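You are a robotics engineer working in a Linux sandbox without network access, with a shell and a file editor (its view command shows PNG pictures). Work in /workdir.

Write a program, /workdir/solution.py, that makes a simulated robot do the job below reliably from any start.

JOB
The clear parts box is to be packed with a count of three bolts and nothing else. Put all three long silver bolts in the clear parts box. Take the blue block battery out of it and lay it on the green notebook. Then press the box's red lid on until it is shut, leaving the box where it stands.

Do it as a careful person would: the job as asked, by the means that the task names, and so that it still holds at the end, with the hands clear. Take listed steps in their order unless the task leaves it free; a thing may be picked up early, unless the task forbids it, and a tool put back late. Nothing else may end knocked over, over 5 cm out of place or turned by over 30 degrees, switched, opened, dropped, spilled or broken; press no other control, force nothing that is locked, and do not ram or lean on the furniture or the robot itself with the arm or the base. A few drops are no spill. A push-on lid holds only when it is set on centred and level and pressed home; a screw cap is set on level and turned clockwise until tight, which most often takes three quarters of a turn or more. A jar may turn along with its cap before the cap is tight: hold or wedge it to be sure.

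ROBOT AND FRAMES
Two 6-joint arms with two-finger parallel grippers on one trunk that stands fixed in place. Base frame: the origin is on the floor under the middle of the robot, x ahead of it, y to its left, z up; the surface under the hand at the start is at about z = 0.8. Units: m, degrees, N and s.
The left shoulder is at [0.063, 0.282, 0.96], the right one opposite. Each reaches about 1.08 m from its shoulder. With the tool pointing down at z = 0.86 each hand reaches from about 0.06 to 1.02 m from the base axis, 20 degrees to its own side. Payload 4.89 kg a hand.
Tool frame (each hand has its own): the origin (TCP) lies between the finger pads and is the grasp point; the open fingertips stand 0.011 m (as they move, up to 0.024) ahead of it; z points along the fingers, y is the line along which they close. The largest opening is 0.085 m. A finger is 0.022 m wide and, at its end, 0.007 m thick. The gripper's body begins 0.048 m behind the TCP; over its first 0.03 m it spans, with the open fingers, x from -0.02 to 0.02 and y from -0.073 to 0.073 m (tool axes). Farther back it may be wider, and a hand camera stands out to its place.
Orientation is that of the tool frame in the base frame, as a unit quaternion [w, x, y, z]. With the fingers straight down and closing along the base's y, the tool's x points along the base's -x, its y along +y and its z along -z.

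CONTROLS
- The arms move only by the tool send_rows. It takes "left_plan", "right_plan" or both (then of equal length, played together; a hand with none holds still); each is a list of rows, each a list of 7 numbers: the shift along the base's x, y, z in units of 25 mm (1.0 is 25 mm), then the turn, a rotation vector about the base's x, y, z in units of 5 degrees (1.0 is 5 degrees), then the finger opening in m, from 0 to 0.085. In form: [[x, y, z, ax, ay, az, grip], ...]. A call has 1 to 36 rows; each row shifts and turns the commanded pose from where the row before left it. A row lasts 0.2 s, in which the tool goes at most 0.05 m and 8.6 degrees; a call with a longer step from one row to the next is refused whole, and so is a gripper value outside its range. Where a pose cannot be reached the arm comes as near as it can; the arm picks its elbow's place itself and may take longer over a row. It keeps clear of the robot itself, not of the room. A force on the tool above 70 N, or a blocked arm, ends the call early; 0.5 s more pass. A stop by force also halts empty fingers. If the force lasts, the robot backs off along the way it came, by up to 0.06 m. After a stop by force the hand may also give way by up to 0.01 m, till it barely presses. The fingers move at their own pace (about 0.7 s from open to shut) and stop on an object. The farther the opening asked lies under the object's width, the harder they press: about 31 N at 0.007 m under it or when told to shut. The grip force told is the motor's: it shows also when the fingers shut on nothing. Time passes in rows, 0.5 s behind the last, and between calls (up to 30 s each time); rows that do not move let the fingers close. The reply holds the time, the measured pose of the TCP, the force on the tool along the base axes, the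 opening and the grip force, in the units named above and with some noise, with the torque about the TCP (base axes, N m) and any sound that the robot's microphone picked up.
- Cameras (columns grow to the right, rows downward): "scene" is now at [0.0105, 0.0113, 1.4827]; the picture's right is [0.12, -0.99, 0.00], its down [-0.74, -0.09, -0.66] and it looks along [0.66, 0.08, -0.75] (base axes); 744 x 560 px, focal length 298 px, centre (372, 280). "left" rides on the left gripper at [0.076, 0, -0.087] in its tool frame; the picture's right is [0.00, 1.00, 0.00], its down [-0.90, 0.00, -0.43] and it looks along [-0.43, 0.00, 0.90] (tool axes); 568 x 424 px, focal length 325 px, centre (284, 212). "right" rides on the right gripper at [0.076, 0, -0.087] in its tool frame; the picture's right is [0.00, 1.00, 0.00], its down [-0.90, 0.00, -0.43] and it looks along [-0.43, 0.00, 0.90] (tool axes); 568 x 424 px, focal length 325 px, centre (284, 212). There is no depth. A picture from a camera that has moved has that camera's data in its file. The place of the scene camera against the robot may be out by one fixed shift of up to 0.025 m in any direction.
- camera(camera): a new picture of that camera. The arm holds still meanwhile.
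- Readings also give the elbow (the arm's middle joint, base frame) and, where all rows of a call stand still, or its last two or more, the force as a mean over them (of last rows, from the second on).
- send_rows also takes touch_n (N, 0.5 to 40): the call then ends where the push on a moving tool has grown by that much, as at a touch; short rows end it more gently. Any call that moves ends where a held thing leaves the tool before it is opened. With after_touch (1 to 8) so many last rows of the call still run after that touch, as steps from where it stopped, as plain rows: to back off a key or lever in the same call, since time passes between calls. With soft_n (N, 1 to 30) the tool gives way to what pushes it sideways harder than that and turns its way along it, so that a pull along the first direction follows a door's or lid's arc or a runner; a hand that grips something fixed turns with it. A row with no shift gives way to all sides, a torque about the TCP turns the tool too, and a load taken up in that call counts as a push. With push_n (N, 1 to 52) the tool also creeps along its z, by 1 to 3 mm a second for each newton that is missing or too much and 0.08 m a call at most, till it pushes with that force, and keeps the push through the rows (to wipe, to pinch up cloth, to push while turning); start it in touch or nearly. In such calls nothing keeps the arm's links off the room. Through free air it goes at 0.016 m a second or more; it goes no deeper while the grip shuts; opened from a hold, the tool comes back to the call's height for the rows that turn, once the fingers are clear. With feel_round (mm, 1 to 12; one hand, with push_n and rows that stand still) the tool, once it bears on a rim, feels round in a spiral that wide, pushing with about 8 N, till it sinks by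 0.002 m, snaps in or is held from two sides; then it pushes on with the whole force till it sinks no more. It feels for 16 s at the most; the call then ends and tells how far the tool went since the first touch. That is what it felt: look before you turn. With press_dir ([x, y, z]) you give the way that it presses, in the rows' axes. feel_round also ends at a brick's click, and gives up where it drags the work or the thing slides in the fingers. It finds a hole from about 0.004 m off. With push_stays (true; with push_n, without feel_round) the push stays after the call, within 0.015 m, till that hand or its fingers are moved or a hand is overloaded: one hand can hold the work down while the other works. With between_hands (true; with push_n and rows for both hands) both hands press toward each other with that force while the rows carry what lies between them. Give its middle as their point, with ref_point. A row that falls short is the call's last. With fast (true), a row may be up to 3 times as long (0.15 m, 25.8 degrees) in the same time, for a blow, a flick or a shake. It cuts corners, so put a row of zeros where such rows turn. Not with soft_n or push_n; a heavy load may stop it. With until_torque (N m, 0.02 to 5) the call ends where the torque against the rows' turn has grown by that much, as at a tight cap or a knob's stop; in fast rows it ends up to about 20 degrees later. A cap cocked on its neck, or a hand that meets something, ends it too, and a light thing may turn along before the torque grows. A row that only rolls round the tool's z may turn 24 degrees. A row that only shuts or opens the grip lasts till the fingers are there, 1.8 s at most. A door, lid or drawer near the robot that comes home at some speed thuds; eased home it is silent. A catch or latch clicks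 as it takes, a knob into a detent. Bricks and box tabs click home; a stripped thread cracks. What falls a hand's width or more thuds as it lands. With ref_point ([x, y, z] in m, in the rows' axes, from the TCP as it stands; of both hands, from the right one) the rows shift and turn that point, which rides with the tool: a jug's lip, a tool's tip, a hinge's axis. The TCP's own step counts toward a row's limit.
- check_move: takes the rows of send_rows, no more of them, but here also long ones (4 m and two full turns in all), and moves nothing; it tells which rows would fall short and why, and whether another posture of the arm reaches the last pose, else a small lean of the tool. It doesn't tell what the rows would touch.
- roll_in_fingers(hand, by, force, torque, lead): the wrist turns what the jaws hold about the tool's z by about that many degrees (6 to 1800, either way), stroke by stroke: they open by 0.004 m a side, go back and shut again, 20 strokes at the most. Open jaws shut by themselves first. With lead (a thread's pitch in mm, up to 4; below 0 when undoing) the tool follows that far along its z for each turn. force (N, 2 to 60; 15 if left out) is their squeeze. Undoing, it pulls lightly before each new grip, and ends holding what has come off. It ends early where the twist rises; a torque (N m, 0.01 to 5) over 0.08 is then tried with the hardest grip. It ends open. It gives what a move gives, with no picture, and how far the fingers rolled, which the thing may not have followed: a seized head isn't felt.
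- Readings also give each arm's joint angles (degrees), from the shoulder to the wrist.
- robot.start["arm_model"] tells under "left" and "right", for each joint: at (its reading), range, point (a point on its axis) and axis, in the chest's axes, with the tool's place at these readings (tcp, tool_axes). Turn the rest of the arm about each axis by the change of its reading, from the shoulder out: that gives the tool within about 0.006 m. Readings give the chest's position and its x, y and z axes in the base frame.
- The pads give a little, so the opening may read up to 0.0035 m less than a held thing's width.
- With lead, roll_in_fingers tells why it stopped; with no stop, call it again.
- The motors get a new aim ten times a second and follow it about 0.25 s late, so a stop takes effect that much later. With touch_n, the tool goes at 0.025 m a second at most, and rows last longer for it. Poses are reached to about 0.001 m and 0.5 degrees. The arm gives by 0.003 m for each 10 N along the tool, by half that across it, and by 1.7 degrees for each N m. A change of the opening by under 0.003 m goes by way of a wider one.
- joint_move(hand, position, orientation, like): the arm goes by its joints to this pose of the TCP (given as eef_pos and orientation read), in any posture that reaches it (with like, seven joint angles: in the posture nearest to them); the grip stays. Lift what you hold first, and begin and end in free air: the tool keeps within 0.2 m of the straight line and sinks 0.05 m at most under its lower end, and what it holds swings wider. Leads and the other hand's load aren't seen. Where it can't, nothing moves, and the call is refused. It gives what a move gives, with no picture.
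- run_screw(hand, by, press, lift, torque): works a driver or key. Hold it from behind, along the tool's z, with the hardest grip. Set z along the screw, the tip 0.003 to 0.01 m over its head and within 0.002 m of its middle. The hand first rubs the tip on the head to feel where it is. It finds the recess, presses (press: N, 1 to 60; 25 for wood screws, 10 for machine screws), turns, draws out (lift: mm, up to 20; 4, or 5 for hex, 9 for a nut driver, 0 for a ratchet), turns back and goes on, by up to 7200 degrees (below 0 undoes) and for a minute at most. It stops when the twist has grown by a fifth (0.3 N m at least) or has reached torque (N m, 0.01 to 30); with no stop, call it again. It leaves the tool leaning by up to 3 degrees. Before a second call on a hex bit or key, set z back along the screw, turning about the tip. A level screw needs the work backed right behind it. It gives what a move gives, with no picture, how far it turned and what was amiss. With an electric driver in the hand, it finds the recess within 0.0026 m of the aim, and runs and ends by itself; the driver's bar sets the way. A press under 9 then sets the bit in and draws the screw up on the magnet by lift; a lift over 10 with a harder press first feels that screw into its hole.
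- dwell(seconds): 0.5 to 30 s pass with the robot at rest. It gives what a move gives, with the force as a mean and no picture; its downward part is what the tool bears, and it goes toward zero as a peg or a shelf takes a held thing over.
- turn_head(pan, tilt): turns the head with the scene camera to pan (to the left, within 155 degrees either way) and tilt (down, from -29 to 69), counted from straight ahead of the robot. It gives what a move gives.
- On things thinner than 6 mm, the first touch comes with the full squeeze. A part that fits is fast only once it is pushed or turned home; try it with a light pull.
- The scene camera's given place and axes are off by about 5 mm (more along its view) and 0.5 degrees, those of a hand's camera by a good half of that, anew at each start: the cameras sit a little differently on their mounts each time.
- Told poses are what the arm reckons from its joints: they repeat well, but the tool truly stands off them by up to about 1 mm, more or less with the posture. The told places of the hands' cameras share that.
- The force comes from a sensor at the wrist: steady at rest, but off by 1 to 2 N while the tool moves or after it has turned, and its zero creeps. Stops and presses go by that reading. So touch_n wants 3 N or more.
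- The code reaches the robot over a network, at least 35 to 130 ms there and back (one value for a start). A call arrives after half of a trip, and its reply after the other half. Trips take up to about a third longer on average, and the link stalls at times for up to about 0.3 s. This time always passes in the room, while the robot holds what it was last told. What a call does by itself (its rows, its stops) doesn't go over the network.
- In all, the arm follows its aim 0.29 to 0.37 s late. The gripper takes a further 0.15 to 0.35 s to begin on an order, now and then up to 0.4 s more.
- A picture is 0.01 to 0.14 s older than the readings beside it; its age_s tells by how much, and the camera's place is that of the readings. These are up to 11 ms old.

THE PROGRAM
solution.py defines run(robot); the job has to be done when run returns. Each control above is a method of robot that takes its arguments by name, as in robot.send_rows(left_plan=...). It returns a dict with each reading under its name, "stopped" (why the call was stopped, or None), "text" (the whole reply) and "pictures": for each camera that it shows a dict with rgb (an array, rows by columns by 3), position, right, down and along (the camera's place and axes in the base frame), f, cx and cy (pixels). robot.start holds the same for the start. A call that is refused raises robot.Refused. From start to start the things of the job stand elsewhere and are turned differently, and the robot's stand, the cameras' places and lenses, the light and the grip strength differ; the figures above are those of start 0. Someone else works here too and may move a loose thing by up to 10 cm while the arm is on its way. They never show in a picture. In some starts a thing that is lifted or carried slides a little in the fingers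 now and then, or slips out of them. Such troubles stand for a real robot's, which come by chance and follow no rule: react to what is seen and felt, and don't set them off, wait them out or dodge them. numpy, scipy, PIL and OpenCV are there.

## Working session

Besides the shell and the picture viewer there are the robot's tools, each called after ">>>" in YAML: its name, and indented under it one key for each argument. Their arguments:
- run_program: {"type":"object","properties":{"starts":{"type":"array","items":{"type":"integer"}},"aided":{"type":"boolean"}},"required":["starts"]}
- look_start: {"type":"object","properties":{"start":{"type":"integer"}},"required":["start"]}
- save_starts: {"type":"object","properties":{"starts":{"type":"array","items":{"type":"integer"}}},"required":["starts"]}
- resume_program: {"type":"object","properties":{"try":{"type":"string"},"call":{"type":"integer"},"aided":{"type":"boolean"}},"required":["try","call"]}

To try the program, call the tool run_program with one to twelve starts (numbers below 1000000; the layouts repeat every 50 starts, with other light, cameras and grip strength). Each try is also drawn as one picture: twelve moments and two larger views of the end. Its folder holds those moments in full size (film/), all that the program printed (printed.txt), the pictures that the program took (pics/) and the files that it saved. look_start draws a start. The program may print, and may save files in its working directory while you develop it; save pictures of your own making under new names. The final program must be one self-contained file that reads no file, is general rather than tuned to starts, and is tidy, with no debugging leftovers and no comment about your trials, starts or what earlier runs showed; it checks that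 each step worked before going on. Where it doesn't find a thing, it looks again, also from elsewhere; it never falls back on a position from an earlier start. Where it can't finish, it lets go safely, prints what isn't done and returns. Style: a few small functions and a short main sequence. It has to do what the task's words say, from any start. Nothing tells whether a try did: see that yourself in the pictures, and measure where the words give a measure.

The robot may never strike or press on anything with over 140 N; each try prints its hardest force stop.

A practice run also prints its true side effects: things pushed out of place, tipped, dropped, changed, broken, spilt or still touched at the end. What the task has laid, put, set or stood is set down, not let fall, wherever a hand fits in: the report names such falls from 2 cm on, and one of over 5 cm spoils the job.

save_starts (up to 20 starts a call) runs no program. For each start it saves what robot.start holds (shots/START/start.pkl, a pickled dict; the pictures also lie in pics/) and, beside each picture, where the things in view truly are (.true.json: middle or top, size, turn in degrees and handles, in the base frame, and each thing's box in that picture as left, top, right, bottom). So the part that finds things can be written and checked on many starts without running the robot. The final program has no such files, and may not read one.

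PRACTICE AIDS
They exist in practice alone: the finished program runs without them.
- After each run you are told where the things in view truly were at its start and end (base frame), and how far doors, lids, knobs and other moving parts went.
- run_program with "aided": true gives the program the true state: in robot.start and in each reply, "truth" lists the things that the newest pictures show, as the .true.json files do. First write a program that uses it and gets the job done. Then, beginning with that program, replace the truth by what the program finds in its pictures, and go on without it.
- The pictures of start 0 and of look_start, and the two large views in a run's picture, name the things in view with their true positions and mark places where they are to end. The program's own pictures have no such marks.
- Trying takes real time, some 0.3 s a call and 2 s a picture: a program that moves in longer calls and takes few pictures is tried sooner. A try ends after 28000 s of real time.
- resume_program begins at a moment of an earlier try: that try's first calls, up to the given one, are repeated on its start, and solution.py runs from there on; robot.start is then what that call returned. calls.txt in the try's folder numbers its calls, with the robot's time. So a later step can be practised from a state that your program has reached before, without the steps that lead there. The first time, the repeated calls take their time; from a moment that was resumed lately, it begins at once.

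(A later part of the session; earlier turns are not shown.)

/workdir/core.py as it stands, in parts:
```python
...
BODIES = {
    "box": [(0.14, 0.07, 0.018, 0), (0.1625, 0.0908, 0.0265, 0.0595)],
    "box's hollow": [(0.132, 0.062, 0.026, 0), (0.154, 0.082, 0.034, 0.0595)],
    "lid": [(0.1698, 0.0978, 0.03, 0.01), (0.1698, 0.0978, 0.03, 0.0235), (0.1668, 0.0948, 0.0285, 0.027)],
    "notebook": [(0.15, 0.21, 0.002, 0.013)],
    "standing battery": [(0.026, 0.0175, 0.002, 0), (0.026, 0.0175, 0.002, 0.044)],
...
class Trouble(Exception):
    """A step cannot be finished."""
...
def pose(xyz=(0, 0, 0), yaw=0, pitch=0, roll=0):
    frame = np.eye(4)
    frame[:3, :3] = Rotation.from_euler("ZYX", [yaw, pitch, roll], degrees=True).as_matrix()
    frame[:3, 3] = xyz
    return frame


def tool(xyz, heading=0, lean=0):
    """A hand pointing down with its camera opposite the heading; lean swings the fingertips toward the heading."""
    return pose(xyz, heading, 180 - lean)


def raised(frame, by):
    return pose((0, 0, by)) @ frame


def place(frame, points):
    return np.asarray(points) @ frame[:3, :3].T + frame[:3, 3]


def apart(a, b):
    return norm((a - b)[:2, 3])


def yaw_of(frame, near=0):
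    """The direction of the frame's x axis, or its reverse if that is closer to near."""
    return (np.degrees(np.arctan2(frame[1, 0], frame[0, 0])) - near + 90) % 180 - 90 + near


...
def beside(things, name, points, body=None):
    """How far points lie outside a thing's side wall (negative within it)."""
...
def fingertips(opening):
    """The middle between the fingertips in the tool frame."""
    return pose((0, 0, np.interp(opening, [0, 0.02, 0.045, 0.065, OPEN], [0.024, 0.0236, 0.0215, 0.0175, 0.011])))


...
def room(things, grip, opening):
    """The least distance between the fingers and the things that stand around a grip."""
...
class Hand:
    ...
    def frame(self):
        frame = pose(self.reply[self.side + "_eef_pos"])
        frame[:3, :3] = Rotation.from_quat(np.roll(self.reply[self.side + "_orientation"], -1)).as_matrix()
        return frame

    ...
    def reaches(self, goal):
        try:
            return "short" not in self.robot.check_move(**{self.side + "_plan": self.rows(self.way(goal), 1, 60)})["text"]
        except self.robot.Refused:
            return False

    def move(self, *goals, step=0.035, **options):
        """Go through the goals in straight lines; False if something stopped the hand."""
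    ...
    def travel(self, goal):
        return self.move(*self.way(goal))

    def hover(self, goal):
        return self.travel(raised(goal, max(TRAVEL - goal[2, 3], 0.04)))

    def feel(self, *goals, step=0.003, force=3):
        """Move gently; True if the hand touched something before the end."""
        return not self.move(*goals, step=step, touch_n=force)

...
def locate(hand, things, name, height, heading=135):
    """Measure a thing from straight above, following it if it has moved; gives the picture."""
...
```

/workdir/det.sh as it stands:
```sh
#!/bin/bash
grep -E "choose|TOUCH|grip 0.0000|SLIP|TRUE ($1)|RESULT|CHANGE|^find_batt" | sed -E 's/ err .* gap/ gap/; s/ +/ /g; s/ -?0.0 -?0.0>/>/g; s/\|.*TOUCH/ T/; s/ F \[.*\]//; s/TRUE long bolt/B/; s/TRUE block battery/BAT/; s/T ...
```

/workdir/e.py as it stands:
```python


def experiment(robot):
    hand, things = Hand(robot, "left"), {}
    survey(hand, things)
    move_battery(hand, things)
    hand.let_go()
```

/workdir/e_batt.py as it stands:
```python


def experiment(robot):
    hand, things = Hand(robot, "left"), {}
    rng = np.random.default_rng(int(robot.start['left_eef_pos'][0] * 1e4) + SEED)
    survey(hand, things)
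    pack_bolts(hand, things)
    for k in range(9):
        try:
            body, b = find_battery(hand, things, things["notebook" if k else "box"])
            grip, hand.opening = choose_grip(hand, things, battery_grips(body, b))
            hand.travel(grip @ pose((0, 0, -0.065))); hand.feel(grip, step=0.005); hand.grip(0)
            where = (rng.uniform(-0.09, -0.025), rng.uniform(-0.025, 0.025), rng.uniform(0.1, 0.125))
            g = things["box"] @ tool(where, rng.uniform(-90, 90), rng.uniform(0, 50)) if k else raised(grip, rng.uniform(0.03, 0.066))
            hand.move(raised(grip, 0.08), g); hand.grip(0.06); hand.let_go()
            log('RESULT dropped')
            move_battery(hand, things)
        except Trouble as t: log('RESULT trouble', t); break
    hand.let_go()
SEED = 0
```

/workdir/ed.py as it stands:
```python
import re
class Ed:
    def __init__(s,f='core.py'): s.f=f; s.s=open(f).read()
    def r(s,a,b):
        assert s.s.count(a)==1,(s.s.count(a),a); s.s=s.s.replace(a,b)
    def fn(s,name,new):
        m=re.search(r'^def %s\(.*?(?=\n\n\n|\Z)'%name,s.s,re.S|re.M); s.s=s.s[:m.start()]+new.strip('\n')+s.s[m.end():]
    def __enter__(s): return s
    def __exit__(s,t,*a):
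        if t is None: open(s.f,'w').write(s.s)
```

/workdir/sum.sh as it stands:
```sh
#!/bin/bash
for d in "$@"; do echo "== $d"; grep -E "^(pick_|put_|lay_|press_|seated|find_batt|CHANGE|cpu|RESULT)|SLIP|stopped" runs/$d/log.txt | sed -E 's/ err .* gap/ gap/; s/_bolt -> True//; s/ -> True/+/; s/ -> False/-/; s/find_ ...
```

>>> resume_program:
  try: "031_start3"
  call: 323
  aided: true

```text
start 3: the program crashed; ended at 592 s after 256 calls; force stops 0; side effects: block battery was dropped, not set down; block battery was let fall 7 cm into its place; picture: runs/033_start3/film.png
truly, at the start (base frame, m): long bolt middle [0.712, 0.001, 0.817], turned 136.0 degrees; clear parts box middle [0.976, 0.156, 0.83], turned -135.0 degrees; long bolt middle [0.784, -0.069, 0.817], turned 136.0 degrees; long bolt middle [0.768, 0.058, 0.817], turned 136.0 degrees; block battery middle [0.951, 0.131, 0.828], turned -135.0 degrees; notebook middle [0.777, -0.006, 0.806], turned -134.0 degrees; hand brush middle [0.568, -0.133, 0.818], turned -132.0 degrees; lid middle [0.689, -0.18, 0.818], turned -135.0 degrees; pliers middle [0.744, -0.291, 0.808], turned -143.0 degrees
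truly, at the end (base frame, m): long bolt middle [1.018, 0.175, 0.81], turned 106.0 degrees; clear parts box middle [1.013, 0.164, 0.83], turned -127.0 degrees; long bolt middle [1.022, 0.184, 0.807], turned 148.0 degrees; long bolt middle [1.014, 0.167, 0.807], turned 112.0 degrees; block battery middle [1.044, 0.18, 0.816], turned 135.0 degrees; notebook middle [0.776, -0.003, 0.806], turned -133.0 degrees; hex key middle [1.085, 0.053, 0.802], turned -125.0 degrees; wire offcut middle [1.095, 0.015, 0.801], turned -55.0 degrees; spare servo middle [1.032, -0.049, 0.821], turned -150.0 degrees; spare servo middle [1.11, -0.049, 0.821], turned -110.0 degrees; controller board middle [1.262, 0.034, 0.807], turned -133.0 degrees; burnt out servo middle [1.085, -0.131, 0.82], turned -127.0 degrees; cross screwdriver middle [0.894, -0.145, 0.815], turned -131.0 degrees; breadboard middle [1.246, -0.031, 0.804], turned -129.0 degrees; upper arm link middle [1.411, 0.056, 0.903], turned to 42.8 degrees (shut 15.0, open 165.0); small robot arm middle [1.399, 0.039, 0.824], turned -131.0 degrees
truly, parts that move: fan rotor turns from 0 (shut) to 360 (open) degrees: 0 at the start, 0 to 0 on the way, 0 at the end; top tool cabinet drawer slides from 0 (shut) to 315 (open) mm: 0 at the start, 0 to 0 on the way, 0 at the end; upper arm link turns from 15 (shut) to 165 (open) degrees: 42.8 at the start, 42.8 to 42.8 on the way, 42.8 at the end
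Traceback (most recent call last):
  File "solution.py", line 776, in run
    try: globals().get('experiment', _run)(Spy(robot))
         ~~~~~~~~~~~~~~~~~~~~~~~~~~~~~~~~~^^^^^^^^^^^^
  File "solution.py", line 784, in experiment
    move_battery(hand, things)
    ~~~~~~~~~~~~^^^^^^^^^^^^^^
  File "solution.py", line 620, in move_battery
    laid, near = lay_battery(hand, things, body, battery), hand.frame()
                 ~~~~~~~~~~~^^^^^^^^^^^^^^^^^^^^^^^^^^^^^
  File "solution.py", line 746, in g
    r = f(*a, **k); log(name, *[fmt(a[i]) for i in show], '->', fmt(r)); return r
  File "solution.py", line 595, in lay_battery
    grip, hand.opening = choose_grip(hand, things, battery_grips(body, battery))
                         ~~~~~~~~~~~^^^^^^^^^^^^^^^^^^^^^^^^^^^^^^^^^^^^^^^^^^^^
  File "solution.py", line 746, in g
    r = f(*a, **k); log(name, *[fmt(a[i]) for i in show], '->', fmt(r)); return r
  File "solution.py", line 396, in choose_grip
    raise Trouble("a thing lies out of reach")
<run_path>.Trouble: a thing lies out of reach
```

```bash
cd /workdir && for r in 032_start12 033_start3; do ./det.sh "bl|cl" < runs/$r/log.txt | cut -c1-1500; done
```

```text
 BOX [0.941, 0.123, 0.83] -135.0 0; BAT [0.968, 0.152, 0.816] -63.0 98; [flat <967.7 151.0 804.0|27.2>];G [<965.0 144.0 831.8|117.2 6.8 -13.3> 0.0588]; [flat <967.9 151.0 804.0|27.1>];G [<965.2 144.0 831.8|117.1 6.8 -13.4> 0.0588]; [flat <967.9 150.9 804.0|27.2>];G [<965.2 143.9 831.8|117.2 6.9 -13.3> 0.0588]; [flat <967.6 151.1 804.0|27.0>];G [<964.9 144.1 831.8|117.0 6.8 -13.4> 0.0588]; [flat <967.9 150.8 804.0|26.9>];G [<965.2 143.8 831.8|116.9 6.8 -13.4> 0.0588]; [flat <967.7 151.2 804.0|27.0>];G [<965.0 144.2 831.8|117.0 6.8 -13.4> 0.0588]; [flat <967.9 150.9 804.0|27.1>];G [<965.2 143.9 831.8|117.1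 6.8 -13.4> 0.0588]; [flat <967.6 151.2 804.0|27.1>];G [<964.9 144.2 831.8|117.1 6.8 -13.4> 0.0588];
 BOX [0.979, 0.156, 0.83] -131.0 0; BAT [1.013, 0.163, 0.816] 139.0 86; [flat <1013.9 163.7 804.0|49.9>];G [<998.5 169.3 833.7|-38.1 2.2 -21.0> 0.0588]; t529 feel <997.0 168.4 836.4 T ; g 0.0164 ; t532 move <997.2 169.3 872.1|-38.1 2.3 -21.3> gap 0.0 SLIP ; BOX [0.995, 0.159, 0.83] -128.0 0; BAT [1.027, 0.172, 0.816] 136.0 83; [flat <1028.4 173.3 804.0|46.6>];G [<1013.4 179.8 833.7|-41.4 1.0 -21.1> 0.0588]; t554 feel <1011.4 179.9 836.6 T ; g 0.0047 ; BOX [1.013, 0.164, 0.83] -127.0 0; BAT [1.044, 0.18, 0.816] 135.0 84; [flat <1045.5 181.3 804.0|45.5>];
```

```bash
cd /workdir && cat > p.py <<'E'
from ed import Ed
with Ed() as e:
    e.fn('slide_battery','''
def slide_battery(hand, things, body, battery):
    """With the shut fingers on its top, slide the battery to the middle of the box and square it with the walls."""
    box, hand.opening = things["box"], 0
    skew = (yaw_of(battery) - yaw_of(box) + 45) % 90 - 45
    press = tool(place(0.85 * battery + 0.15 * box, (0, 0, BODIES[body][-1][3])), skew / 2, 18) @ PRESSING_EDGE
    if hand.hover(press) and hand.feel(raised(press, -0.008), step=0.005):
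        height = (hand.frame() @ inv(PRESSING_EDGE))[2, 3]
        hand.move(tool((*box[:2, 3], height), -skew / 2, 18) @ PRESSING_EDGE, step=0.005, push_n=4)
''')
    e.s=e.s.replace('def slide_battery','PRESSING_EDGE = pose((-0.011, 0, 0)) @ inv(fingertips(0))\n\n\ndef slide_battery')
    e.fn('battery_grips','''
def battery_grips(body, battery):
    """A standing battery is taken aslant where there is room, so that the hand can tip it flat; else from above."""
    length, width, _, height = BODIES[body][-1]
    aslant = list(product([-0.003], [28], (-90, 90, 0, 180))) if body == "standing battery" else []
    from_above = list(product((0, -0.005, 0.005), (0, -12, 12, -22, 22), (0, 180, 90, -90)))
    for shift, lean, yaw in aslant + from_above:
        span = length if yaw % 180 else width
        tips = battery @ pose(yaw=yaw) @ tool((shift, 0, height - 0.013), 0, lean)
        yield tips @ inv(fingertips(span)), 1.2 * span + 0.006
''')
E
python p.py; cat core.py dev.py e.py > solution.py; python -c "
from core import *
for l in (18,-15): print(place(tool((0,0,0),0,l)@PRESSING_EDGE@fingertips(0),[[0.011,0,0],[-0.011,0,0]]).round(4))"
```

```text
[[0.     0.     0.    ]
 [0.0209 0.     0.0068]]
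[[ 0.      0.     -0.    ]
 [ 0.0213  0.     -0.0057]]
```

```bash
cd /workdir && grep -B4 "^press_lid" runs/027_start0/log.txt runs/027_start15/log.txt runs/017_start3/log.txt | cut -c1-190; grep -n -A3 "def press_lid" core_v1.py
```

```text
runs/027_start0/log.txt-seated <868.8 120.1 841.6|44.9 0.1 0.1> -> True
runs/027_start0/log.txt-  t212 move <856.5 130.7 904.6|134.9 -10.8 -10.6> err [-0.6 -1.3 -0.4] gap 0.0 F [1. 9. 5.]  
runs/027_start0/log.txt-  t217 feel <856.8 131.8 889.4|134.8 -10.3 -10.8> err [-0.3 -0.2 20.4] gap 0.0 F [-1. -0.  3.] TOUCH snap
runs/027_start0/log.txt-  t218 move <856.6 132.1 923.3|134.9 -10.2 -10.2> err [-0.5  0.1 -1.7] gap 0.0 F [ 0.  0. -1.]  
runs/027_start0/log.txt:press_lid -> True
--
runs/027_start15/log.txt-seated <940.7 190.1 841.2|45.0 -0.0 -0.6> -> True
runs/027_start15/log.txt-  t207 move <929.1 200.3 903.6|135.4 -11.3 -11.5> err [ 0.6 -2.  -0.8] gap 0.0 F [ 6. 11. -1.]  
runs/027_start15/log.txt-  t211 feel <929.2 201.1 888.8|134.5 -11.1 -11.8> err [ 0.7 -1.2 20.4] gap 0.0 F [-3. -2. 34.]  snap
runs/027_start15/log.txt-  t212 move <928.1 202.9 902.5|135.3 -10.9 -10.3> err [ -0.4   0.6 -21.9] gap 0.0 F [-0.  0. -1.]  
runs/027_start15/log.txt:press_lid -> True
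--
runs/017_start3/log.txt-seated <975.9 155.2 841.6|45.8 0.0 -0.8> -> True
runs/017_start3/log.txt-  t211 move <961.8 167.6 905.2|136.1 -11.0 -11.7> err [-1.6  0.2  0.6] gap 0.0 F [-1. -1.  4.]  
runs/017_start3/log.txt-  t215 feel <962.7 167.8 888.8|135.5 -11.1 -11.5> err [-0.7  0.4 20.2] gap 0.0 F [-8.  1. 31.]  snap
runs/017_start3/log.txt-  t216 move <964.0 166.7 904.5|136.1 -11.0 -11.1> err [  0.6  -0.7 -20.1] gap 0.0 F [-0. -0.  0.]  
runs/017_start3/log.txt:press_lid -> True
643:def press_lid(hand, things):
644-    """Press the lid's middle with the shut fingers; True if it snapped."""
645-    goal = things["lid"] @ tool((0, 0, 0.023), 90, -15) @ pose((-0.011, 0, 0)) @ inv(fingertips(0))
646-    hand.opening = 0
```

```bash
cd /workdir && cat > p.py <<'E'
from ed import Ed
with Ed() as e:
    e.r('PRESSING_EDGE = pose((-0.011, 0, 0)) @ inv(fingertips(0))\n\n\n','')
    e.r('''def finger(opening, side):''','''def pressing(point, heading=0):
    """A hand that leans back for reach and bears on a point with the edge of its shut fingertips."""
    return tool(point, heading, 16) @ pose((-0.011, 0, 0)) @ inv(fingertips(0))


def finger(opening, side):''')
    e.fn('slide_battery','''
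def slide_battery(hand, things, body, battery):
    """With the shut fingers on its top, slide the battery to the middle of the box and square it with the walls."""
    box, hand.opening = things["box"], 0
    skew = (yaw_of(battery) - yaw_of(box) + 45) % 90 - 45
    start = pressing(place(0.85 * battery + 0.15 * box, (0, 0, BODIES[body][-1][3])), skew / 2)
    if hand.hover(start) and hand.feel(raised(start, -0.008), step=0.005):
        end = pressing(box[:3, 3], -skew / 2)
        hand.move(raised(end, (hand.frame() - end)[2, 3]), step=0.005, push_n=4)
''')
    e.r('''    goal = things["lid"] @ tool((0, 0, 0.023), 90, -15) @ pose((-0.011, 0, 0)) @ inv(fingertips(0))
    hand.opening = 0
''','''    goal, hand.opening = pressing(place(things["lid"], (0, 0, 0.023))), 0
''')
    e.r('hand.feel(raised(goal, -0.016), step=0.002, force=35)','hand.feel(raised(goal, -0.022), step=0.002, force=35)')
E
python p.py; cat core.py dev.py e.py > solution.py
```

```text
(no output)
```

>>> resume_program:
  try: "031_start12"
  call: 193
  aided: true

```text
start 12: the program ran to its end; ended at 341 s after 79 calls; force stops 0; side effects: none; picture: runs/034_start12/film.png
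truly, at the start (base frame, m): long bolt middle [0.749, -0.08, 0.817], turned -140.0 degrees; clear parts box middle [0.94, 0.12, 0.83], turned -135.0 degrees; long bolt middle [0.698, -0.018, 0.817], turned -140.0 degrees; block battery middle [0.916, 0.096, 0.828], turned -135.0 degrees; notebook middle [0.763, -0.016, 0.806], turned -50.0 degrees; hand brush middle [0.533, -0.169, 0.818], turned -132.0 degrees; lid middle [0.654, -0.216, 0.818], turned -135.0 degrees; pliers middle [0.709, -0.327, 0.808], turned -143.0 degrees
truly, at the end (base frame, m): long bolt middle [0.965, 0.128, 0.806], turned -73.0 degrees; clear parts box middle [0.941, 0.123, 0.83], turned -135.0 degrees; long bolt middle [0.929, 0.099, 0.807], turned -17.0 degrees; long bolt middle [0.953, 0.109, 0.81], turned 18.0 degrees; block battery middle [0.78, -0.012, 0.822], turned -80.0 degrees; notebook middle [0.763, -0.016, 0.806], turned -50.0 degrees; cross screwdriver middle [0.859, -0.18, 0.815], turned -131.0 degrees; lid middle [0.654, -0.216, 0.818], turned -135.0 degrees; spare servo middle [0.997, -0.085, 0.821], turned -150.0 degrees; hex key middle [1.05, 0.018, 0.802], turned -125.0 degrees; hand brush middle [0.533, -0.169, 0.818], turned -132.0 degrees; pliers middle [0.709, -0.327, 0.808], turned -143.0 degrees; spare servo middle [1.075, -0.085, 0.821], turned -110.0 degrees; burnt out servo middle [1.05, -0.166, 0.82], turned -127.0 degrees
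truly, parts that move: top tool cabinet drawer slides from 0 (shut) to 315 (open) mm: 0 at the start, 0 to 0 on the way, 0 at the end; fan rotor turns from 0 (shut) to 360 (open) degrees: 0 at the start, 0 to 0 on the way, 0 at the end; upper arm link turns from 15 (shut) to 165 (open) degrees: 42.8 at the start, 42.8 to 42.8 on the way, 42.8 at the end; arm turntable turns from 0 (shut) to 180 (open) degrees: 90 at the start, 90 to 90 on the way, 90 at the end
```

>>> resume_program:
  try: "031_start3"
  call: 323
  aided: true

```text
start 3: the program crashed; ended at 618 s after 200 calls; force stops 0; side effects: block battery was dropped, not set down; block battery was let fall 7 cm into its place; picture: runs/035_start3/film.png
truly, at the start (base frame, m): long bolt middle [0.712, 0.001, 0.817], turned 136.0 degrees; clear parts box middle [0.976, 0.156, 0.83], turned -135.0 degrees; long bolt middle [0.784, -0.069, 0.817], turned 136.0 degrees; long bolt middle [0.768, 0.058, 0.817], turned 136.0 degrees; block battery middle [0.951, 0.131, 0.828], turned -135.0 degrees; notebook middle [0.777, -0.006, 0.806], turned -134.0 degrees; hand brush middle [0.568, -0.133, 0.818], turned -132.0 degrees; lid middle [0.689, -0.18, 0.818], turned -135.0 degrees; pliers middle [0.744, -0.291, 0.808], turned -143.0 degrees
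truly, at the end (base frame, m): long bolt middle [0.99, 0.169, 0.81], turned 109.0 degrees; clear parts box middle [0.979, 0.156, 0.83], turned -131.0 degrees; long bolt middle [0.993, 0.175, 0.807], turned 140.0 degrees; long bolt middle [0.976, 0.155, 0.807], turned 119.0 degrees; block battery middle [1.013, 0.163, 0.816], turned 139.0 degrees; notebook middle [0.776, -0.003, 0.806], turned -133.0 degrees; hex key middle [1.085, 0.053, 0.802], turned -125.0 degrees; spare servo middle [1.032, -0.049, 0.821], turned -150.0 degrees; spare servo middle [1.11, -0.049, 0.821], turned -110.0 degrees; controller board middle [1.262, 0.034, 0.807], turned -133.0 degrees; burnt out servo middle [1.085, -0.131, 0.82], turned -127.0 degrees; breadboard middle [1.246, -0.031, 0.804], turned -129.0 degrees; cross screwdriver middle [0.894, -0.145, 0.815], turned -131.0 degrees; upper arm link middle [1.411, 0.056, 0.903], turned to 42.8 degrees (shut 15.0, open 165.0); small robot arm middle [1.399, 0.039, 0.824], turned -131.0 degrees; arm turntable middle [1.406, 0.024, 0.862], turned to 90.0 degrees (shut 0.0, open 180.0)
truly, parts that move: fan rotor turns from 0 (shut) to 360 (open) degrees: 0 at the start, 0 to 0 on the way, 0 at the end; top tool cabinet drawer slides from 0 (shut) to 315 (open) mm: 0 at the start, 0 to 0 on the way, 0 at the end; upper arm link turns from 15 (shut) to 165 (open) degrees: 42.8 at the start, 42.8 to 42.8 on the way, 42.8 at the end; arm turntable turns from 0 (shut) to 180 (open) degrees: 90 at the start, 90 to 90 on the way, 90 at the end
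Traceback (most recent call last):
  File "solution.py", line 779, in run
    try: globals().get('experiment', _run)(Spy(robot))
         ~~~~~~~~~~~~~~~~~~~~~~~~~~~~~~~~~^^^^^^^^^^^^
  File "solution.py", line 787, in experiment
    move_battery(hand, things)
    ~~~~~~~~~~~~^^^^^^^^^^^^^^
  File "solution.py", line 626, in move_battery
    raise Trouble("the battery does not lie on the notebook")
<run_path>.Trouble: the battery does not lie on the notebook
```

>>> resume_program:
  try: "027_start14"
  call: 139
  aided: true

```text
start 14: the program crashed; ended at 388 s after 141 calls; force stops 0; side effects: none; picture: runs/036_start14/film.png
truly, at the start (base frame, m): long bolt middle [0.755, 0.004, 0.817], turned -45.0 degrees; clear parts box middle [0.905, 0.156, 0.83], turned -135.0 degrees; long bolt middle [0.685, 0.075, 0.817], turned -45.0 degrees; long bolt middle [0.698, -0.052, 0.817], turned -45.0 degrees; block battery middle [0.88, 0.131, 0.828], turned -135.0 degrees; notebook middle [0.69, 0.013, 0.806], turned 45.0 degrees; hand brush middle [0.498, -0.133, 0.818], turned -132.0 degrees; lid middle [0.619, -0.18, 0.818], turned -135.0 degrees; pliers middle [0.673, -0.291, 0.808], turned -143.0 degrees
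truly, at the end (base frame, m): clear parts box middle [0.898, 0.15, 0.83], turned -135.0 degrees; block battery middle [0.7, 0.023, 0.826], turned 120.0 degrees; notebook middle [0.691, 0.013, 0.806], turned 45.0 degrees; cross screwdriver middle [0.824, -0.145, 0.815], turned -131.0 degrees; lid middle [0.619, -0.18, 0.818], turned -135.0 degrees; spare servo middle [0.962, -0.049, 0.821], turned -150.0 degrees; hand brush middle [0.498, -0.133, 0.818], turned -132.0 degrees; pliers middle [0.673, -0.291, 0.808], turned -143.0 degrees; spare servo middle [1.039, -0.049, 0.821], turned -110.0 degrees; burnt out servo middle [1.015, -0.131, 0.82], turned -127.0 degrees; black fan lead middle [0.836, -0.333, 0.802]; top tool cabinet drawer middle [0.635, -0.14, 0.537], slid to 0.0 (shut 0.0, open 0.315); red fan lead middle [0.969, -0.313, 0.802]; insulating tape middle [0.679, -0.467, 0.809], turned -135.0 degrees
truly, parts that move: fan rotor turns from 0 (shut) to 360 (open) degrees: 0 at the start, 0 to 0 on the way, 0 at the end; top tool cabinet drawer slides from 0 (shut) to 315 (open) mm: 0 at the start, 0 to 0 on the way, 0 at the end; upper arm link turns from 15 (shut) to 165 (open) degrees: 42.8 at the start, 42.8 to 42.8 on the way, 42.8 at the end; second tool cabinet drawer slides from 0 (shut) to 315 (open) mm: 0 at the start, 0 to 0 on the way, 0 at the end
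Traceback (most recent call last):
  File "solution.py", line 779, in run
    try: globals().get('experiment', _run)(Spy(robot))
         ~~~~~~~~~~~~~~~~~~~~~~~~~~~~~~~~~^^^^^^^^^^^^
  File "solution.py", line 787, in experiment
    move_battery(hand, things)
    ~~~~~~~~~~~~^^^^^^^^^^^^^^
  File "solution.py", line 626, in move_battery
    raise Trouble("the battery does not lie on the notebook")
<run_path>.Trouble: the battery does not lie on the notebook
```

```bash
cd /workdir && for r in 034_start12 035_start3 036_start14; do ./det.sh "bl|cl" < runs/$r/log.txt | cut -c1-1500; done
```

```text
 BOX [0.941, 0.123, 0.83] -135.0 0; BAT [0.968, 0.152, 0.816] -63.0 98; [flat <967.7 151.0 804.0|27.1>];G [<963.4 148.8 831.1|-152.9 5.5 -10.7> 0.0372]; t305 feel <967.7 146.8 851.6 T ; BAT [0.947, 0.132, 0.815] -49.0 86; [flat <945.7 131.2 804.0|41.6>];G [<946.0 130.8 829.6|131.6 -9.0 -8.0> 0.0588]; g 0.049 ; t332 feel <781.4 -16.2 839.1 T ; BAT [0.78, -0.012, 0.822] -80.0 90; [flat <778.8 -12.5 813.0|9.7>];
 BOX [0.979, 0.156, 0.83] -131.0 0; BAT [1.013, 0.163, 0.816] 139.0 86; [flat <1014.0 163.7 804.0|50.0>];G [<1011.7 165.7 828.5|140.0 -14.1 -16.9> 0.0588]; [flat <1013.9 163.5 804.0|50.0>];G [<1011.6 165.5 828.5|140.0 -14.1 -16.9> 0.0588]; [flat <1014.1 163.8 804.0|50.1>];G [<1011.7 165.8 828.5|140.1 -14.1 -16.9> 0.0588]; [flat <1013.9 163.5 804.0|50.1>];G [<1007.7 168.7 828.5|140.1 -14.1 -16.9> 0.0588]; [flat <1013.9 163.8 804.0|50.0>];G [<1011.6 165.8 828.5|140.0 -14.1 -16.9> 0.0588]; [flat <1014.0 163.6 804.0|50.0>];G [<1011.7 165.6 828.5|140.0 -14.1 -16.9> 0.0588]; [flat <1013.9 163.6 804.0|50.0>];G [<1011.6 165.6 828.5|140.0 -14.1 -16.9> 0.0588]; [flat <1013.9 163.5 804.0|50.0>];G [<1007.7 168.7 828.5|140.0 -14.1 -16.9> 0.0588];
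 BOX [0.9, 0.153, 0.83] -136.0 0; BAT [0.854, 0.122, 0.829] -45.0 151; [standing <850.5 112.5 804.0|-44.6>];G [<860.1 122.2 856.4|-134.6 -15.7 15.4> 0.0372]; t224 feel <861.8 118.0 879.0 T ; [standing <850.5 112.5 804.0|-44.2>];G [<860.0 122.2 856.4|-134.2 -15.8 15.3> 0.0372]; t246 feel <862.2 118.5 878.3 T ; BOX [0.899, 0.151, 0.83] -136.0 0; BAT [0.852, 0.121, 0.829] -45.0 151; [standing <848.9 111.5 804.0|-44.7>];G [<858.5 121.2 856.4|-134.7 -15.6 15.5> 0.0372]; t267 feel <860.7 117.4 878.7 T ; BOX [0.898, 0.151, 0.83] -136.0 0; [standing <848.6 111.8 804.0|-45.1>];G [<855.6 118.7 857.6|-135.1 -8.5 8.5> 0.0372]; t289 feel <860.4 117.5 878.6 T ; BOX [0.898, 0.151, 0.83] -137.0 0; [standing <848.5 111.7 804.0|-44.9>];G [<858.1 121.4 856.4|-134.9 -15.6 15.5> 0.0372]; t312 feel <860.0 116.8 879.0 T ; BOX [0.898, 0.152, 0.83] -137.0 0; BAT [0.855, 0.133, 0.828] -47.0 180; [standing <854.9 133.1 804.0|-46.9>];G [<858.3 129.4 858.6|133.1> 0.027]; g 0.0176 ; t335 move <859.0 130.0 923.6|133.2 -0.0 0.5> gap 0.0 SLIP ; BOX [0.898, 0.15, 0.83] -135.0 0; BAT [0.871, 0.129, 0.817] 6.0 90; [edgewise <872.1 127.8 804.0|-43.7>];G [<872.1 127.8 840.6|-43.7> 0.027]; g 0.0176 ; t362 move <699.3 22.9 870.4|99.8 -0.0 0.2> gap 0.0 SLIP ; BAT [0.699, 0.021, 0.826] 51.0 90; [edgewise <698.8 22.5 813.0|74.8>];G [<698.8 22.5 849.6|74.8> 0.027]; g 0.0176 ; t386 feel <700.2 23.6 849.9 T ;
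```

```bash
cd /workdir && cat > p.py <<'E'
from ed import Ed
with Ed() as e:
    e.fn('pressing','''
def pressing(point, heading=0, lean=16):
    """A hand that leans back for reach and bears on a point with the edge of its shut fingertips."""
    return tool(point, heading, lean) @ pose((-0.011, 0, 0)) @ inv(fingertips(0))
''')
    e.r('''def place(frame, points):''','''def drawn_back(grip):
    return grip @ pose((0, 0, -0.065))


def place(frame, points):''')
    e.fn('choose_grip','''
def doubt(hand, things, grip, opening):
    """Above zero for a grip that lacks room or has missed before."""
    missed = sum(apart(grip, miss) < 0.007 and abs(grip[:3, 0] @ miss[:3, 0]) > 0.9 for miss in hand.misses)
    return 0.01 * missed - min(round(room(things, grip, opening), 3), 0.002)


def choose_grip(hand, things, grips):
    """Of (grip, opening) pairs in order of preference, the least doubtful one in reach."""
    for grip, opening in sorted(grips, key=lambda pair: doubt(hand, things, *pair)):
        if hand.reaches(grip) and hand.reaches(drawn_back(grip)):
            return grip, opening
    raise Trouble("a thing lies out of reach")
''')
    e.fn('slide_battery','''
def slide_battery(hand, things, body, battery):
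    """With the shut fingers on its top, slide the battery to the middle of the box and square it with the walls."""
    box = things["box"]
    skew = (yaw_of(battery) - yaw_of(box) + 45) % 90 - 45
    point = place(0.85 * battery + 0.15 * box, (0, 0, BODIES[body][-1][3]))
    start, hand.opening = choose_grip(hand, things, [(pressing(point, skew / 2, lean), 0) for lean in (3, 16, 28)])
    if hand.hover(start) and hand.feel(raised(start, -0.008), step=0.005):
        hand.move(pose((*box[:2, 3], point[2]), -skew) @ pose(-point) @ hand.frame(), step=0.005, push_n=4)
''')
    e.r('if room(things, grip, hand.opening) < 0 and beside','if doubt(hand, things, grip, hand.opening) > 0 and beside')
    e.r('hand.travel(grip @ pose((0, 0, -0.065)))','hand.travel(drawn_back(grip))')
    e.r('''    for _ in range(8):
        locate(hand, things, "notebook" if''','''    for _ in range(16):
        locate(hand, things, "notebook" if''')
E
python p.py; cat core.py dev.py e.py > solution.py
```

```text
(no output)
```

>>> resume_program:
  try: "031_start3"
  call: 323
  aided: true

```text
start 3: the program ran to its end; ended at 582 s after 111 calls; force stops 0; side effects: none; picture: runs/037_start3/film.png
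truly, at the start (base frame, m): long bolt middle [0.712, 0.001, 0.817], turned 136.0 degrees; clear parts box middle [0.976, 0.156, 0.83], turned -135.0 degrees; long bolt middle [0.784, -0.069, 0.817], turned 136.0 degrees; long bolt middle [0.768, 0.058, 0.817], turned 136.0 degrees; block battery middle [0.951, 0.131, 0.828], turned -135.0 degrees; notebook middle [0.777, -0.006, 0.806], turned -134.0 degrees; hand brush middle [0.568, -0.133, 0.818], turned -132.0 degrees; lid middle [0.689, -0.18, 0.818], turned -135.0 degrees; pliers middle [0.744, -0.291, 0.808], turned -143.0 degrees
truly, at the end (base frame, m): clear parts box middle [0.971, 0.156, 0.83], turned -131.0 degrees; long bolt middle [0.954, 0.151, 0.807], turned 94.0 degrees; block battery middle [0.793, -0.019, 0.822], turned 99.0 degrees; notebook middle [0.776, -0.003, 0.806], turned -133.0 degrees; lid middle [0.689, -0.18, 0.818], turned -135.0 degrees; cross screwdriver middle [0.894, -0.145, 0.815], turned -131.0 degrees; hand brush middle [0.568, -0.133, 0.818], turned -132.0 degrees; spare servo middle [1.032, -0.049, 0.821], turned -150.0 degrees; pliers middle [0.744, -0.291, 0.808], turned -143.0 degrees; hex key middle [1.085, 0.053, 0.802], turned -125.0 degrees; spare servo middle [1.11, -0.049, 0.821], turned -110.0 degrees; burnt out servo middle [1.085, -0.131, 0.82], turned -127.0 degrees; black fan lead middle [0.907, -0.333, 0.802]
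truly, parts that move: fan rotor turns from 0 (shut) to 360 (open) degrees: 0 at the start, 0 to 0 on the way, 0 at the end; top tool cabinet drawer slides from 0 (shut) to 315 (open) mm: 0 at the start, 0 to 0 on the way, 0 at the end; upper arm link turns from 15 (shut) to 165 (open) degrees: 42.8 at the start, 42.8 to 42.8 on the way, 42.8 at the end; arm turntable turns from 0 (shut) to 180 (open) degrees: 90 at the start, 90 to 90 on the way, 90 at the end
```

>>> resume_program:
  try: "027_start14"
  call: 139
  aided: true

```text
start 14: the program ran to its end; ended at 490 s after 294 calls; force stops 0; side effects: tub was pushed out of place; picture: runs/038_start14/film.png
truly, at the start (base frame, m): long bolt middle [0.755, 0.004, 0.817], turned -45.0 degrees; clear parts box middle [0.905, 0.156, 0.83], turned -135.0 degrees; long bolt middle [0.685, 0.075, 0.817], turned -45.0 degrees; long bolt middle [0.698, -0.052, 0.817], turned -45.0 degrees; block battery middle [0.88, 0.131, 0.828], turned -135.0 degrees; notebook middle [0.69, 0.013, 0.806], turned 45.0 degrees; hand brush middle [0.498, -0.133, 0.818], turned -132.0 degrees; lid middle [0.619, -0.18, 0.818], turned -135.0 degrees; pliers middle [0.673, -0.291, 0.808], turned -143.0 degrees
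truly, at the end (base frame, m): long bolt middle [0.88, 0.127, 0.806], turned -57.0 degrees; clear parts box middle [0.87, 0.118, 0.83], turned -141.0 degrees; long bolt middle [0.889, 0.137, 0.807], turned -73.0 degrees; long bolt middle [0.901, 0.142, 0.807], turned -77.0 degrees; block battery middle [0.7, 0.023, 0.822], turned -80.0 degrees; notebook middle [0.691, 0.013, 0.806], turned 45.0 degrees; lid middle [0.619, -0.18, 0.818], turned -135.0 degrees; cross screwdriver middle [0.824, -0.145, 0.815], turned -131.0 degrees; hand brush middle [0.498, -0.133, 0.818], turned -132.0 degrees; spare servo middle [0.962, -0.049, 0.821], turned -150.0 degrees; pliers middle [0.673, -0.291, 0.808], turned -143.0 degrees; spare servo middle [1.039, -0.049, 0.821], turned -110.0 degrees; burnt out servo middle [1.015, -0.131, 0.82], turned -127.0 degrees; insulating tape middle [0.679, -0.467, 0.809], turned -135.0 degrees
truly, parts that move: fan rotor turns from 0 (shut) to 360 (open) degrees: 0 at the start, 0 to 0 on the way, 0 at the end; top tool cabinet drawer slides from 0 (shut) to 315 (open) mm: 0 at the start, 0 to 0 on the way, 0 at the end; upper arm link turns from 15 (shut) to 165 (open) degrees: 42.8 at the start, 42.8 to 42.8 on the way, 42.8 at the end
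```

```bash
cd /workdir && for r in 037_start3 038_start14; do ./det.sh "bl|cl" < runs/$r/log.txt | cut -c1-1500; done
```

```text
 BOX [0.979, 0.156, 0.83] -131.0 0; BAT [1.013, 0.163, 0.816] 139.0 86; [flat <1014.5 163.7 804.0|50.0>];G [<1008.3 168.9 828.5|140.0 -14.1 -16.9> 0.0588];G [<1007.6 162.4 847.3|0.4 0.2 -28.0> 0]; t527 feel <1007.6 162.2 851.4 T ; BOX [0.973, 0.155, 0.83] -131.0 0; BAT [0.988, 0.156, 0.816] 138.0 85; [flat <990.0 156.8 804.0|49.0>];G [<987.7 158.8 828.5|139.0 -14.4 -16.6> 0.0588];G [<991.5 156.3 847.0|0.0 0.0 -16.0> 0]; t548 feel <991.3 156.0 850.6 T ; BOX [0.968, 0.153, 0.83] -131.0 0; BAT [0.976, 0.153, 0.817] 138.0 82; [flat <977.7 154.7 804.0|48.8>];G [<974.3 157.7 829.6|138.8 -7.9 -9.0> 0.0588]; g 0.0493 ; t574 feel <792.6 -20.2 841.3 T ; BOX [0.971, 0.156, 0.83] -131.0 0; BAT [0.793, -0.019, 0.822] 99.0 90; [flat <794.8 -19.5 813.0|9.4>];
 BOX [0.9, 0.153, 0.83] -136.0 0; BAT [0.854, 0.122, 0.829] -45.0 151; [standing <850.5 112.5 804.0|-44.7>];G [<857.4 119.4 857.6|-134.7 -8.5 8.4> 0.0372];G [<867.3 118.5 871.9|-1.3 -0.1 -3.0> 0]; t225 feel <867.4 118.5 877.7 T ; [standing <850.7 112.2 804.0|-44.2>];G [<857.5 119.2 857.6|-134.2 -8.6 8.4> 0.0372];G [<867.8 118.3 871.9|0.8 0.0 -3.0> 0]; t248 feel <867.4 118.4 877.2 T ; BOX [0.898, 0.15, 0.83] -137.0 0; BAT [0.851, 0.12, 0.829] -46.0 151; [standing <847.5 110.2 804.0|-45.5>];G [<854.5 117.1 857.6|-135.5 -8.4 8.6> 0.0372];G [<864.7 116.3 871.9|0.7 0.0 -3.0> 0]; t271 feel <865.1 115.6 877.6 T ; [standing <847.8 110.2 804.0|-45.4>];G [<854.8 117.0 857.6|-135.4 -8.4 8.5> 0.0372];G [<865.0 116.2 871.9|0.8 0.0 -3.0> 0]; t294 feel <865.4 115.7 877.1 T ; BOX [0.896, 0.148, 0.83] -138.0 0; BAT [0.849, 0.118, 0.829] -46.0 151; [standing <845.5 108.7 804.0|-45.7>];G [<852.5 115.6 857.6|-135.7 -8.4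 8.6> 0.0372];G [<862.7 114.7 871.9|0.9 0.0 -3.0> 0]; t317 feel <862.8 114.6 877.0 T ; BOX [0.894, 0.146, 0.83] -138.0 0; BAT [0.846, 0.117, 0.828] -47.0 151; [standing <842.8 107.8 804.0|-45.9>];G [<852.6 117.3 856.4|44.1 -15.3 15.8> 0.0372];G [<860.1 113.7 871.9|1.2 0.1 -3.0> 0]; t339 feel <860.2 113.8 876.9 T ; BOX [0.893, 0.145, 0.83] -139.0 0; BAT [0.845, 0.116, 0.828] -48.0 151; [standing <841.3 107.0 804.0|-47.6>];G [<848.5 113.6 857.6|-137.6 -8.1 8.9> 0.0372];G [<858.6 112.7 871.9|0.6 0.0 -3.0> 0]; t362 feel <858.7 112.4 877.5 T ; [standing <841.0 106.9 804.0|-47.8>];G [<8
```

```bash
cd /workdir && cat > p.py <<'E'
from ed import Ed
with Ed() as e:
    e.r('product((0, -0.005, 0.005), (0, -12','product((0, -0.005, 0.005, -0.01, 0.01), (0, -12')
    e.r('''    if doubt(hand, things, grip, hand.opening) > 0 and beside(things, "box", battery[:3, 3]) < 0:
''','''    lies_in_box = body != "standing battery" and beside(things, "box", battery[:3, 3]) < 0
    if lies_in_box and doubt(hand, things, grip, hand.opening) > 0:
''')
E
python p.py; sed -i 's/^SEED = 0/SEED = 1/; s/rng.uniform(0.1, 0.125)/rng.uniform(0.095, 0.115)/; s/rng.uniform(-0.025, 0.025)/rng.uniform(-0.02, 0.015)/' e_batt.py; cat core.py dev.py e_batt.py > solution.py
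```

```text
(no output)
```

>>> run_program:
  starts: [14,12,7,3]
  aided: true

```text
start 14: the program ran to its end; ended at 358 s after 261 calls; force stops 0; side effects: block battery was dropped, not set down; block battery was let fall 6 cm into its place; picture: runs/039_start14/film.png
truly, at the start (base frame, m): long bolt middle [0.755, 0.004, 0.817], turned -45.0 degrees; clear parts box middle [0.905, 0.156, 0.83], turned -135.0 degrees; long bolt middle [0.685, 0.075, 0.817], turned -45.0 degrees; long bolt middle [0.698, -0.052, 0.817], turned -45.0 degrees; block battery middle [0.88, 0.131, 0.828], turned -135.0 degrees; notebook middle [0.69, 0.013, 0.806], turned 45.0 degrees; hand brush middle [0.498, -0.133, 0.818], turned -132.0 degrees; lid middle [0.619, -0.18, 0.818], turned -135.0 degrees; pliers middle [0.673, -0.291, 0.808], turned -143.0 degrees
truly, at the end (base frame, m): long bolt middle [0.92, 0.172, 0.807], turned -43.0 degrees; clear parts box middle [0.905, 0.156, 0.83], turned -136.0 degrees; long bolt middle [0.91, 0.164, 0.81], turned -45.0 degrees; long bolt middle [0.899, 0.163, 0.807], turned -78.0 degrees; block battery middle [0.819, -0.059, 0.813], turned -6.0 degrees; notebook middle [0.69, 0.013, 0.806], turned 45.0 degrees; hex key middle [1.015, 0.053, 0.802], turned -125.0 degrees; spare servo middle [0.962, -0.049, 0.821], turned -150.0 degrees; cross screwdriver middle [0.824, -0.145, 0.815], turned -131.0 degrees; spare servo middle [1.039, -0.049, 0.821], turned -110.0 degrees; lid middle [0.619, -0.18, 0.818], turned -135.0 degrees; burnt out servo middle [1.015, -0.131, 0.82], turned -127.0 degrees; insulating tape middle [0.679, -0.467, 0.809], turned -135.0 degrees; hand brush middle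 [0.498, -0.133, 0.818], turned -132.0 degrees
truly, parts that move: fan rotor turns from 0 (shut) to 360 (open) degrees: 0 at the start, 0 to 0 on the way, 0 at the end; top tool cabinet drawer slides from 0 (shut) to 315 (open) mm: 0 at the start, 0 to 0 on the way, 0 at the end

start 12: the program ran to its end; ended at 755 s after 681 calls; force stops 0; side effects: none; picture: runs/039_start12/film.png
truly, at the start (base frame, m): long bolt middle [0.749, -0.08, 0.817], turned -140.0 degrees; clear parts box middle [0.94, 0.12, 0.83], turned -135.0 degrees; long bolt middle [0.698, -0.018, 0.817], turned -140.0 degrees; block battery middle [0.916, 0.096, 0.828], turned -135.0 degrees; notebook middle [0.763, -0.016, 0.806], turned -50.0 degrees; hand brush middle [0.533, -0.169, 0.818], turned -132.0 degrees; lid middle [0.654, -0.216, 0.818], turned -135.0 degrees; pliers middle [0.709, -0.327, 0.808], turned -143.0 degrees
truly, at the end (base frame, m): clear parts box middle [0.95, 0.125, 0.83], turned -134.0 degrees; block battery middle [0.766, -0.015, 0.822], turned -169.0 degrees; notebook middle [0.765, -0.012, 0.806], turned -50.0 degrees; cross screwdriver middle [0.859, -0.18, 0.815], turned -131.0 degrees; lid middle [0.654, -0.216, 0.818], turned -135.0 degrees; spare servo middle [0.997, -0.085, 0.821], turned -150.0 degrees; hand brush middle [0.533, -0.169, 0.818], turned -132.0 degrees; pliers middle [0.709, -0.327, 0.808], turned -143.0 degrees; spare servo middle [1.075, -0.085, 0.821], turned -110.0 degrees; burnt out servo middle [1.05, -0.166, 0.82], turned -127.0 degrees
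truly, parts that move: top tool cabinet drawer slides from 0 (shut) to 315 (open) mm: 0 at the start, 0 to 0 on the way, 0 at the end; upper arm link turns from 15 (shut) to 165 (open) degrees: 42.8 at the start, 42.8 to 42.8 on the way, 42.8 at the end

start 7: the program ran to its end; ended at 786 s after 551 calls; force stops 0; side effects: none; picture: runs/039_start7/film.png
truly, at the start (base frame, m): long bolt middle [0.672, 0.035, 0.817], turned 141.0 degrees; clear parts box middle [0.905, 0.156, 0.83], turned -135.0 degrees; long bolt middle [0.749, -0.028, 0.817], turned 141.0 degrees; long bolt middle [0.722, 0.097, 0.817], turned 141.0 degrees; block battery middle [0.88, 0.131, 0.828], turned -135.0 degrees; notebook middle [0.737, 0.034, 0.806], turned -129.0 degrees; lid middle [0.619, -0.18, 0.818], turned -135.0 degrees; hand brush middle [0.498, -0.133, 0.818], turned -132.0 degrees; pliers middle [0.673, -0.291, 0.808], turned -143.0 degrees; insulating tape middle [0.679, -0.467, 0.809], turned -135.0 degrees; cross screwdriver middle [0.824, -0.145, 0.815], turned -131.0 degrees; black fan lead middle [0.836, -0.333, 0.802]
truly, at the end (base frame, m): clear parts box middle [0.903, 0.164, 0.83], turned -138.0 degrees; long bolt middle [0.913, 0.189, 0.806], turned 163.0 degrees; block battery middle [0.734, 0.031, 0.822], turned -80.0 degrees; notebook middle [0.737, 0.034, 0.806], turned -129.0 degrees; cross screwdriver middle [0.824, -0.145, 0.815], turned -131.0 degrees; lid middle [0.619, -0.18, 0.818], turned -135.0 degrees; spare servo middle [0.962, -0.049, 0.821], turned -150.0 degrees; hand brush middle [0.498, -0.133, 0.818], turned -132.0 degrees; pliers middle [0.673, -0.291, 0.808], turned -143.0 degrees; spare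 servo middle [1.039, -0.049, 0.821], turned -110.0 degrees; burnt out servo middle [1.015, -0.131, 0.82], turned -127.0 degrees; insulating tape middle [0.679, -0.467, 0.809], turned -135.0 degrees
truly, parts that move: fan rotor turns from 0 (shut) to 360 (open) degrees: 0 at the start, 0 to 0 on the way, 0 at the end; top tool cabinet drawer slides from 0 (shut) to 315 (open) mm: 0 at the start, 0 to 0 on the way, 0 at the end

start 3: the program ran to its end; ended at 826 s after 804 calls; force stops 0; side effects: none; picture: runs/039_start3/film.png
truly, at the start (base frame, m): long bolt middle [0.712, 0.001, 0.817], turned 136.0 degrees; clear parts box middle [0.976, 0.156, 0.83], turned -135.0 degrees; long bolt middle [0.784, -0.069, 0.817], turned 136.0 degrees; long bolt middle [0.768, 0.058, 0.817], turned 136.0 degrees; block battery middle [0.951, 0.131, 0.828], turned -135.0 degrees; notebook middle [0.777, -0.006, 0.806], turned -134.0 degrees; hand brush middle [0.568, -0.133, 0.818], turned -132.0 degrees; lid middle [0.689, -0.18, 0.818], turned -135.0 degrees; pliers middle [0.744, -0.291, 0.808], turned -143.0 degrees
truly, at the end (base frame, m): clear parts box middle [0.956, 0.136, 0.83], turned -136.0 degrees; block battery middle [0.776, -0.009, 0.822], turned -80.0 degrees; notebook middle [0.777, -0.006, 0.806], turned -134.0 degrees; lid middle [0.689, -0.18, 0.818], turned -135.0 degrees; cross screwdriver middle [0.894, -0.145, 0.815], turned -131.0 degrees; hand brush middle [0.568, -0.133, 0.818], turned -132.0 degrees; spare servo middle [1.032, -0.049, 0.821], turned -150.0 degrees; pliers middle [0.744, -0.291, 0.808], turned -143.0 degrees; hex key middle [1.085, 0.053, 0.802], turned -125.0 degrees; spare servo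 middle [1.11, -0.049, 0.821], turned -110.0 degrees; burnt out servo middle [1.085, -0.131, 0.82], turned -127.0 degrees; black fan lead middle [0.907, -0.333, 0.802]
truly, parts that move: fan rotor turns from 0 (shut) to 360 (open) degrees: 0 at the start, 0 to 0 on the way, 0 at the end; top tool cabinet drawer slides from 0 (shut) to 315 (open) mm: 0 at the start, 0 to 0 on the way, 0 at the end; upper arm link turns from 15 (shut) to 165 (open) degrees: 42.8 at the start, 42.8 to 42.8 on the way, 42.8 at the end
```

```bash
cd /workdir && ./sum.sh 039_start{14,12,7,3} | sed 's/lay_battery//g; s/RESULT dropped;/| /g'
```

```text
== 039_start14
pick;put;T215;pick;put;T306;pick;put;T169;standing;| standing;+;standing;+;flat;flat;| edgewise;+;edgewise;edgewise;| flat;+;flat;flat;| RESULT trouble the battery is not to be seen;cpu 19 shots 47;
== 039_start12
pick;put;T313;pick;put;T206;pick;put;T129;standing;| flat;-;flat;+;flat;flat;| flat;-;flat;+;flat;flat;| flat;-;flat;-;flat;+;flat;flat;| flat;-;flat;+;flat;flat;| flat;-;flat;+;flat;flat;| flat;+;flat;flat;| edgewise;-;edgewise;+;edgewise;edgewise;| edgewise;+;edgewise;edgewise;| flat;+;flat;cpu 31 shots 86;
== 039_start7
pick;put;T237;pick;put;T175;pick;  t105 move <881.3 135.6 913.0> SLIP ;put_bolt-;F0;pick;put;T225;standing;| standing;-;edgewise;+;edgewise;edgewise;| flat;+;flat;flat;  t296 move <742.2 35.8 921.0> SLIP ;| flat;+;flat;flat;| flat;  t385 feel <732.6 32.6 865.6> SLIP ;-;flat;  t409 move <733.3 31.8 871.5> SLIP ;-;flat;+;flat;flat;| edgewise;+;edgewise;edgewise;| flat;-;flat;+;flat;flat;| flat;-;flat;+;flat;flat;  t669 move <779.3 55.6 918.5> SLIP ;| flat;+;flat;flat;| flat;-;flat;+;flat;cpu 33 shots 90;
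== 039_start3
pick;put;T323;pick;put;T241;pick;put;T192;standing;| standing;-;standing;-;standing;+;standing;+;flat;flat;| flat;+;flat;flat;| flat;+;flat;flat;| edgewise;-;edgewise;+;edgewise;edgewise;| edgewise;+;edgewise;edgewise;| edgewise;-;flat;-;flat;+;flat;flat;| edgewise;-;edgewise;+;edgewise;edgewise;| flat;-;flat;+;flat;flat;| flat;-;flat;+;flat;cpu 34 shots 94;
```

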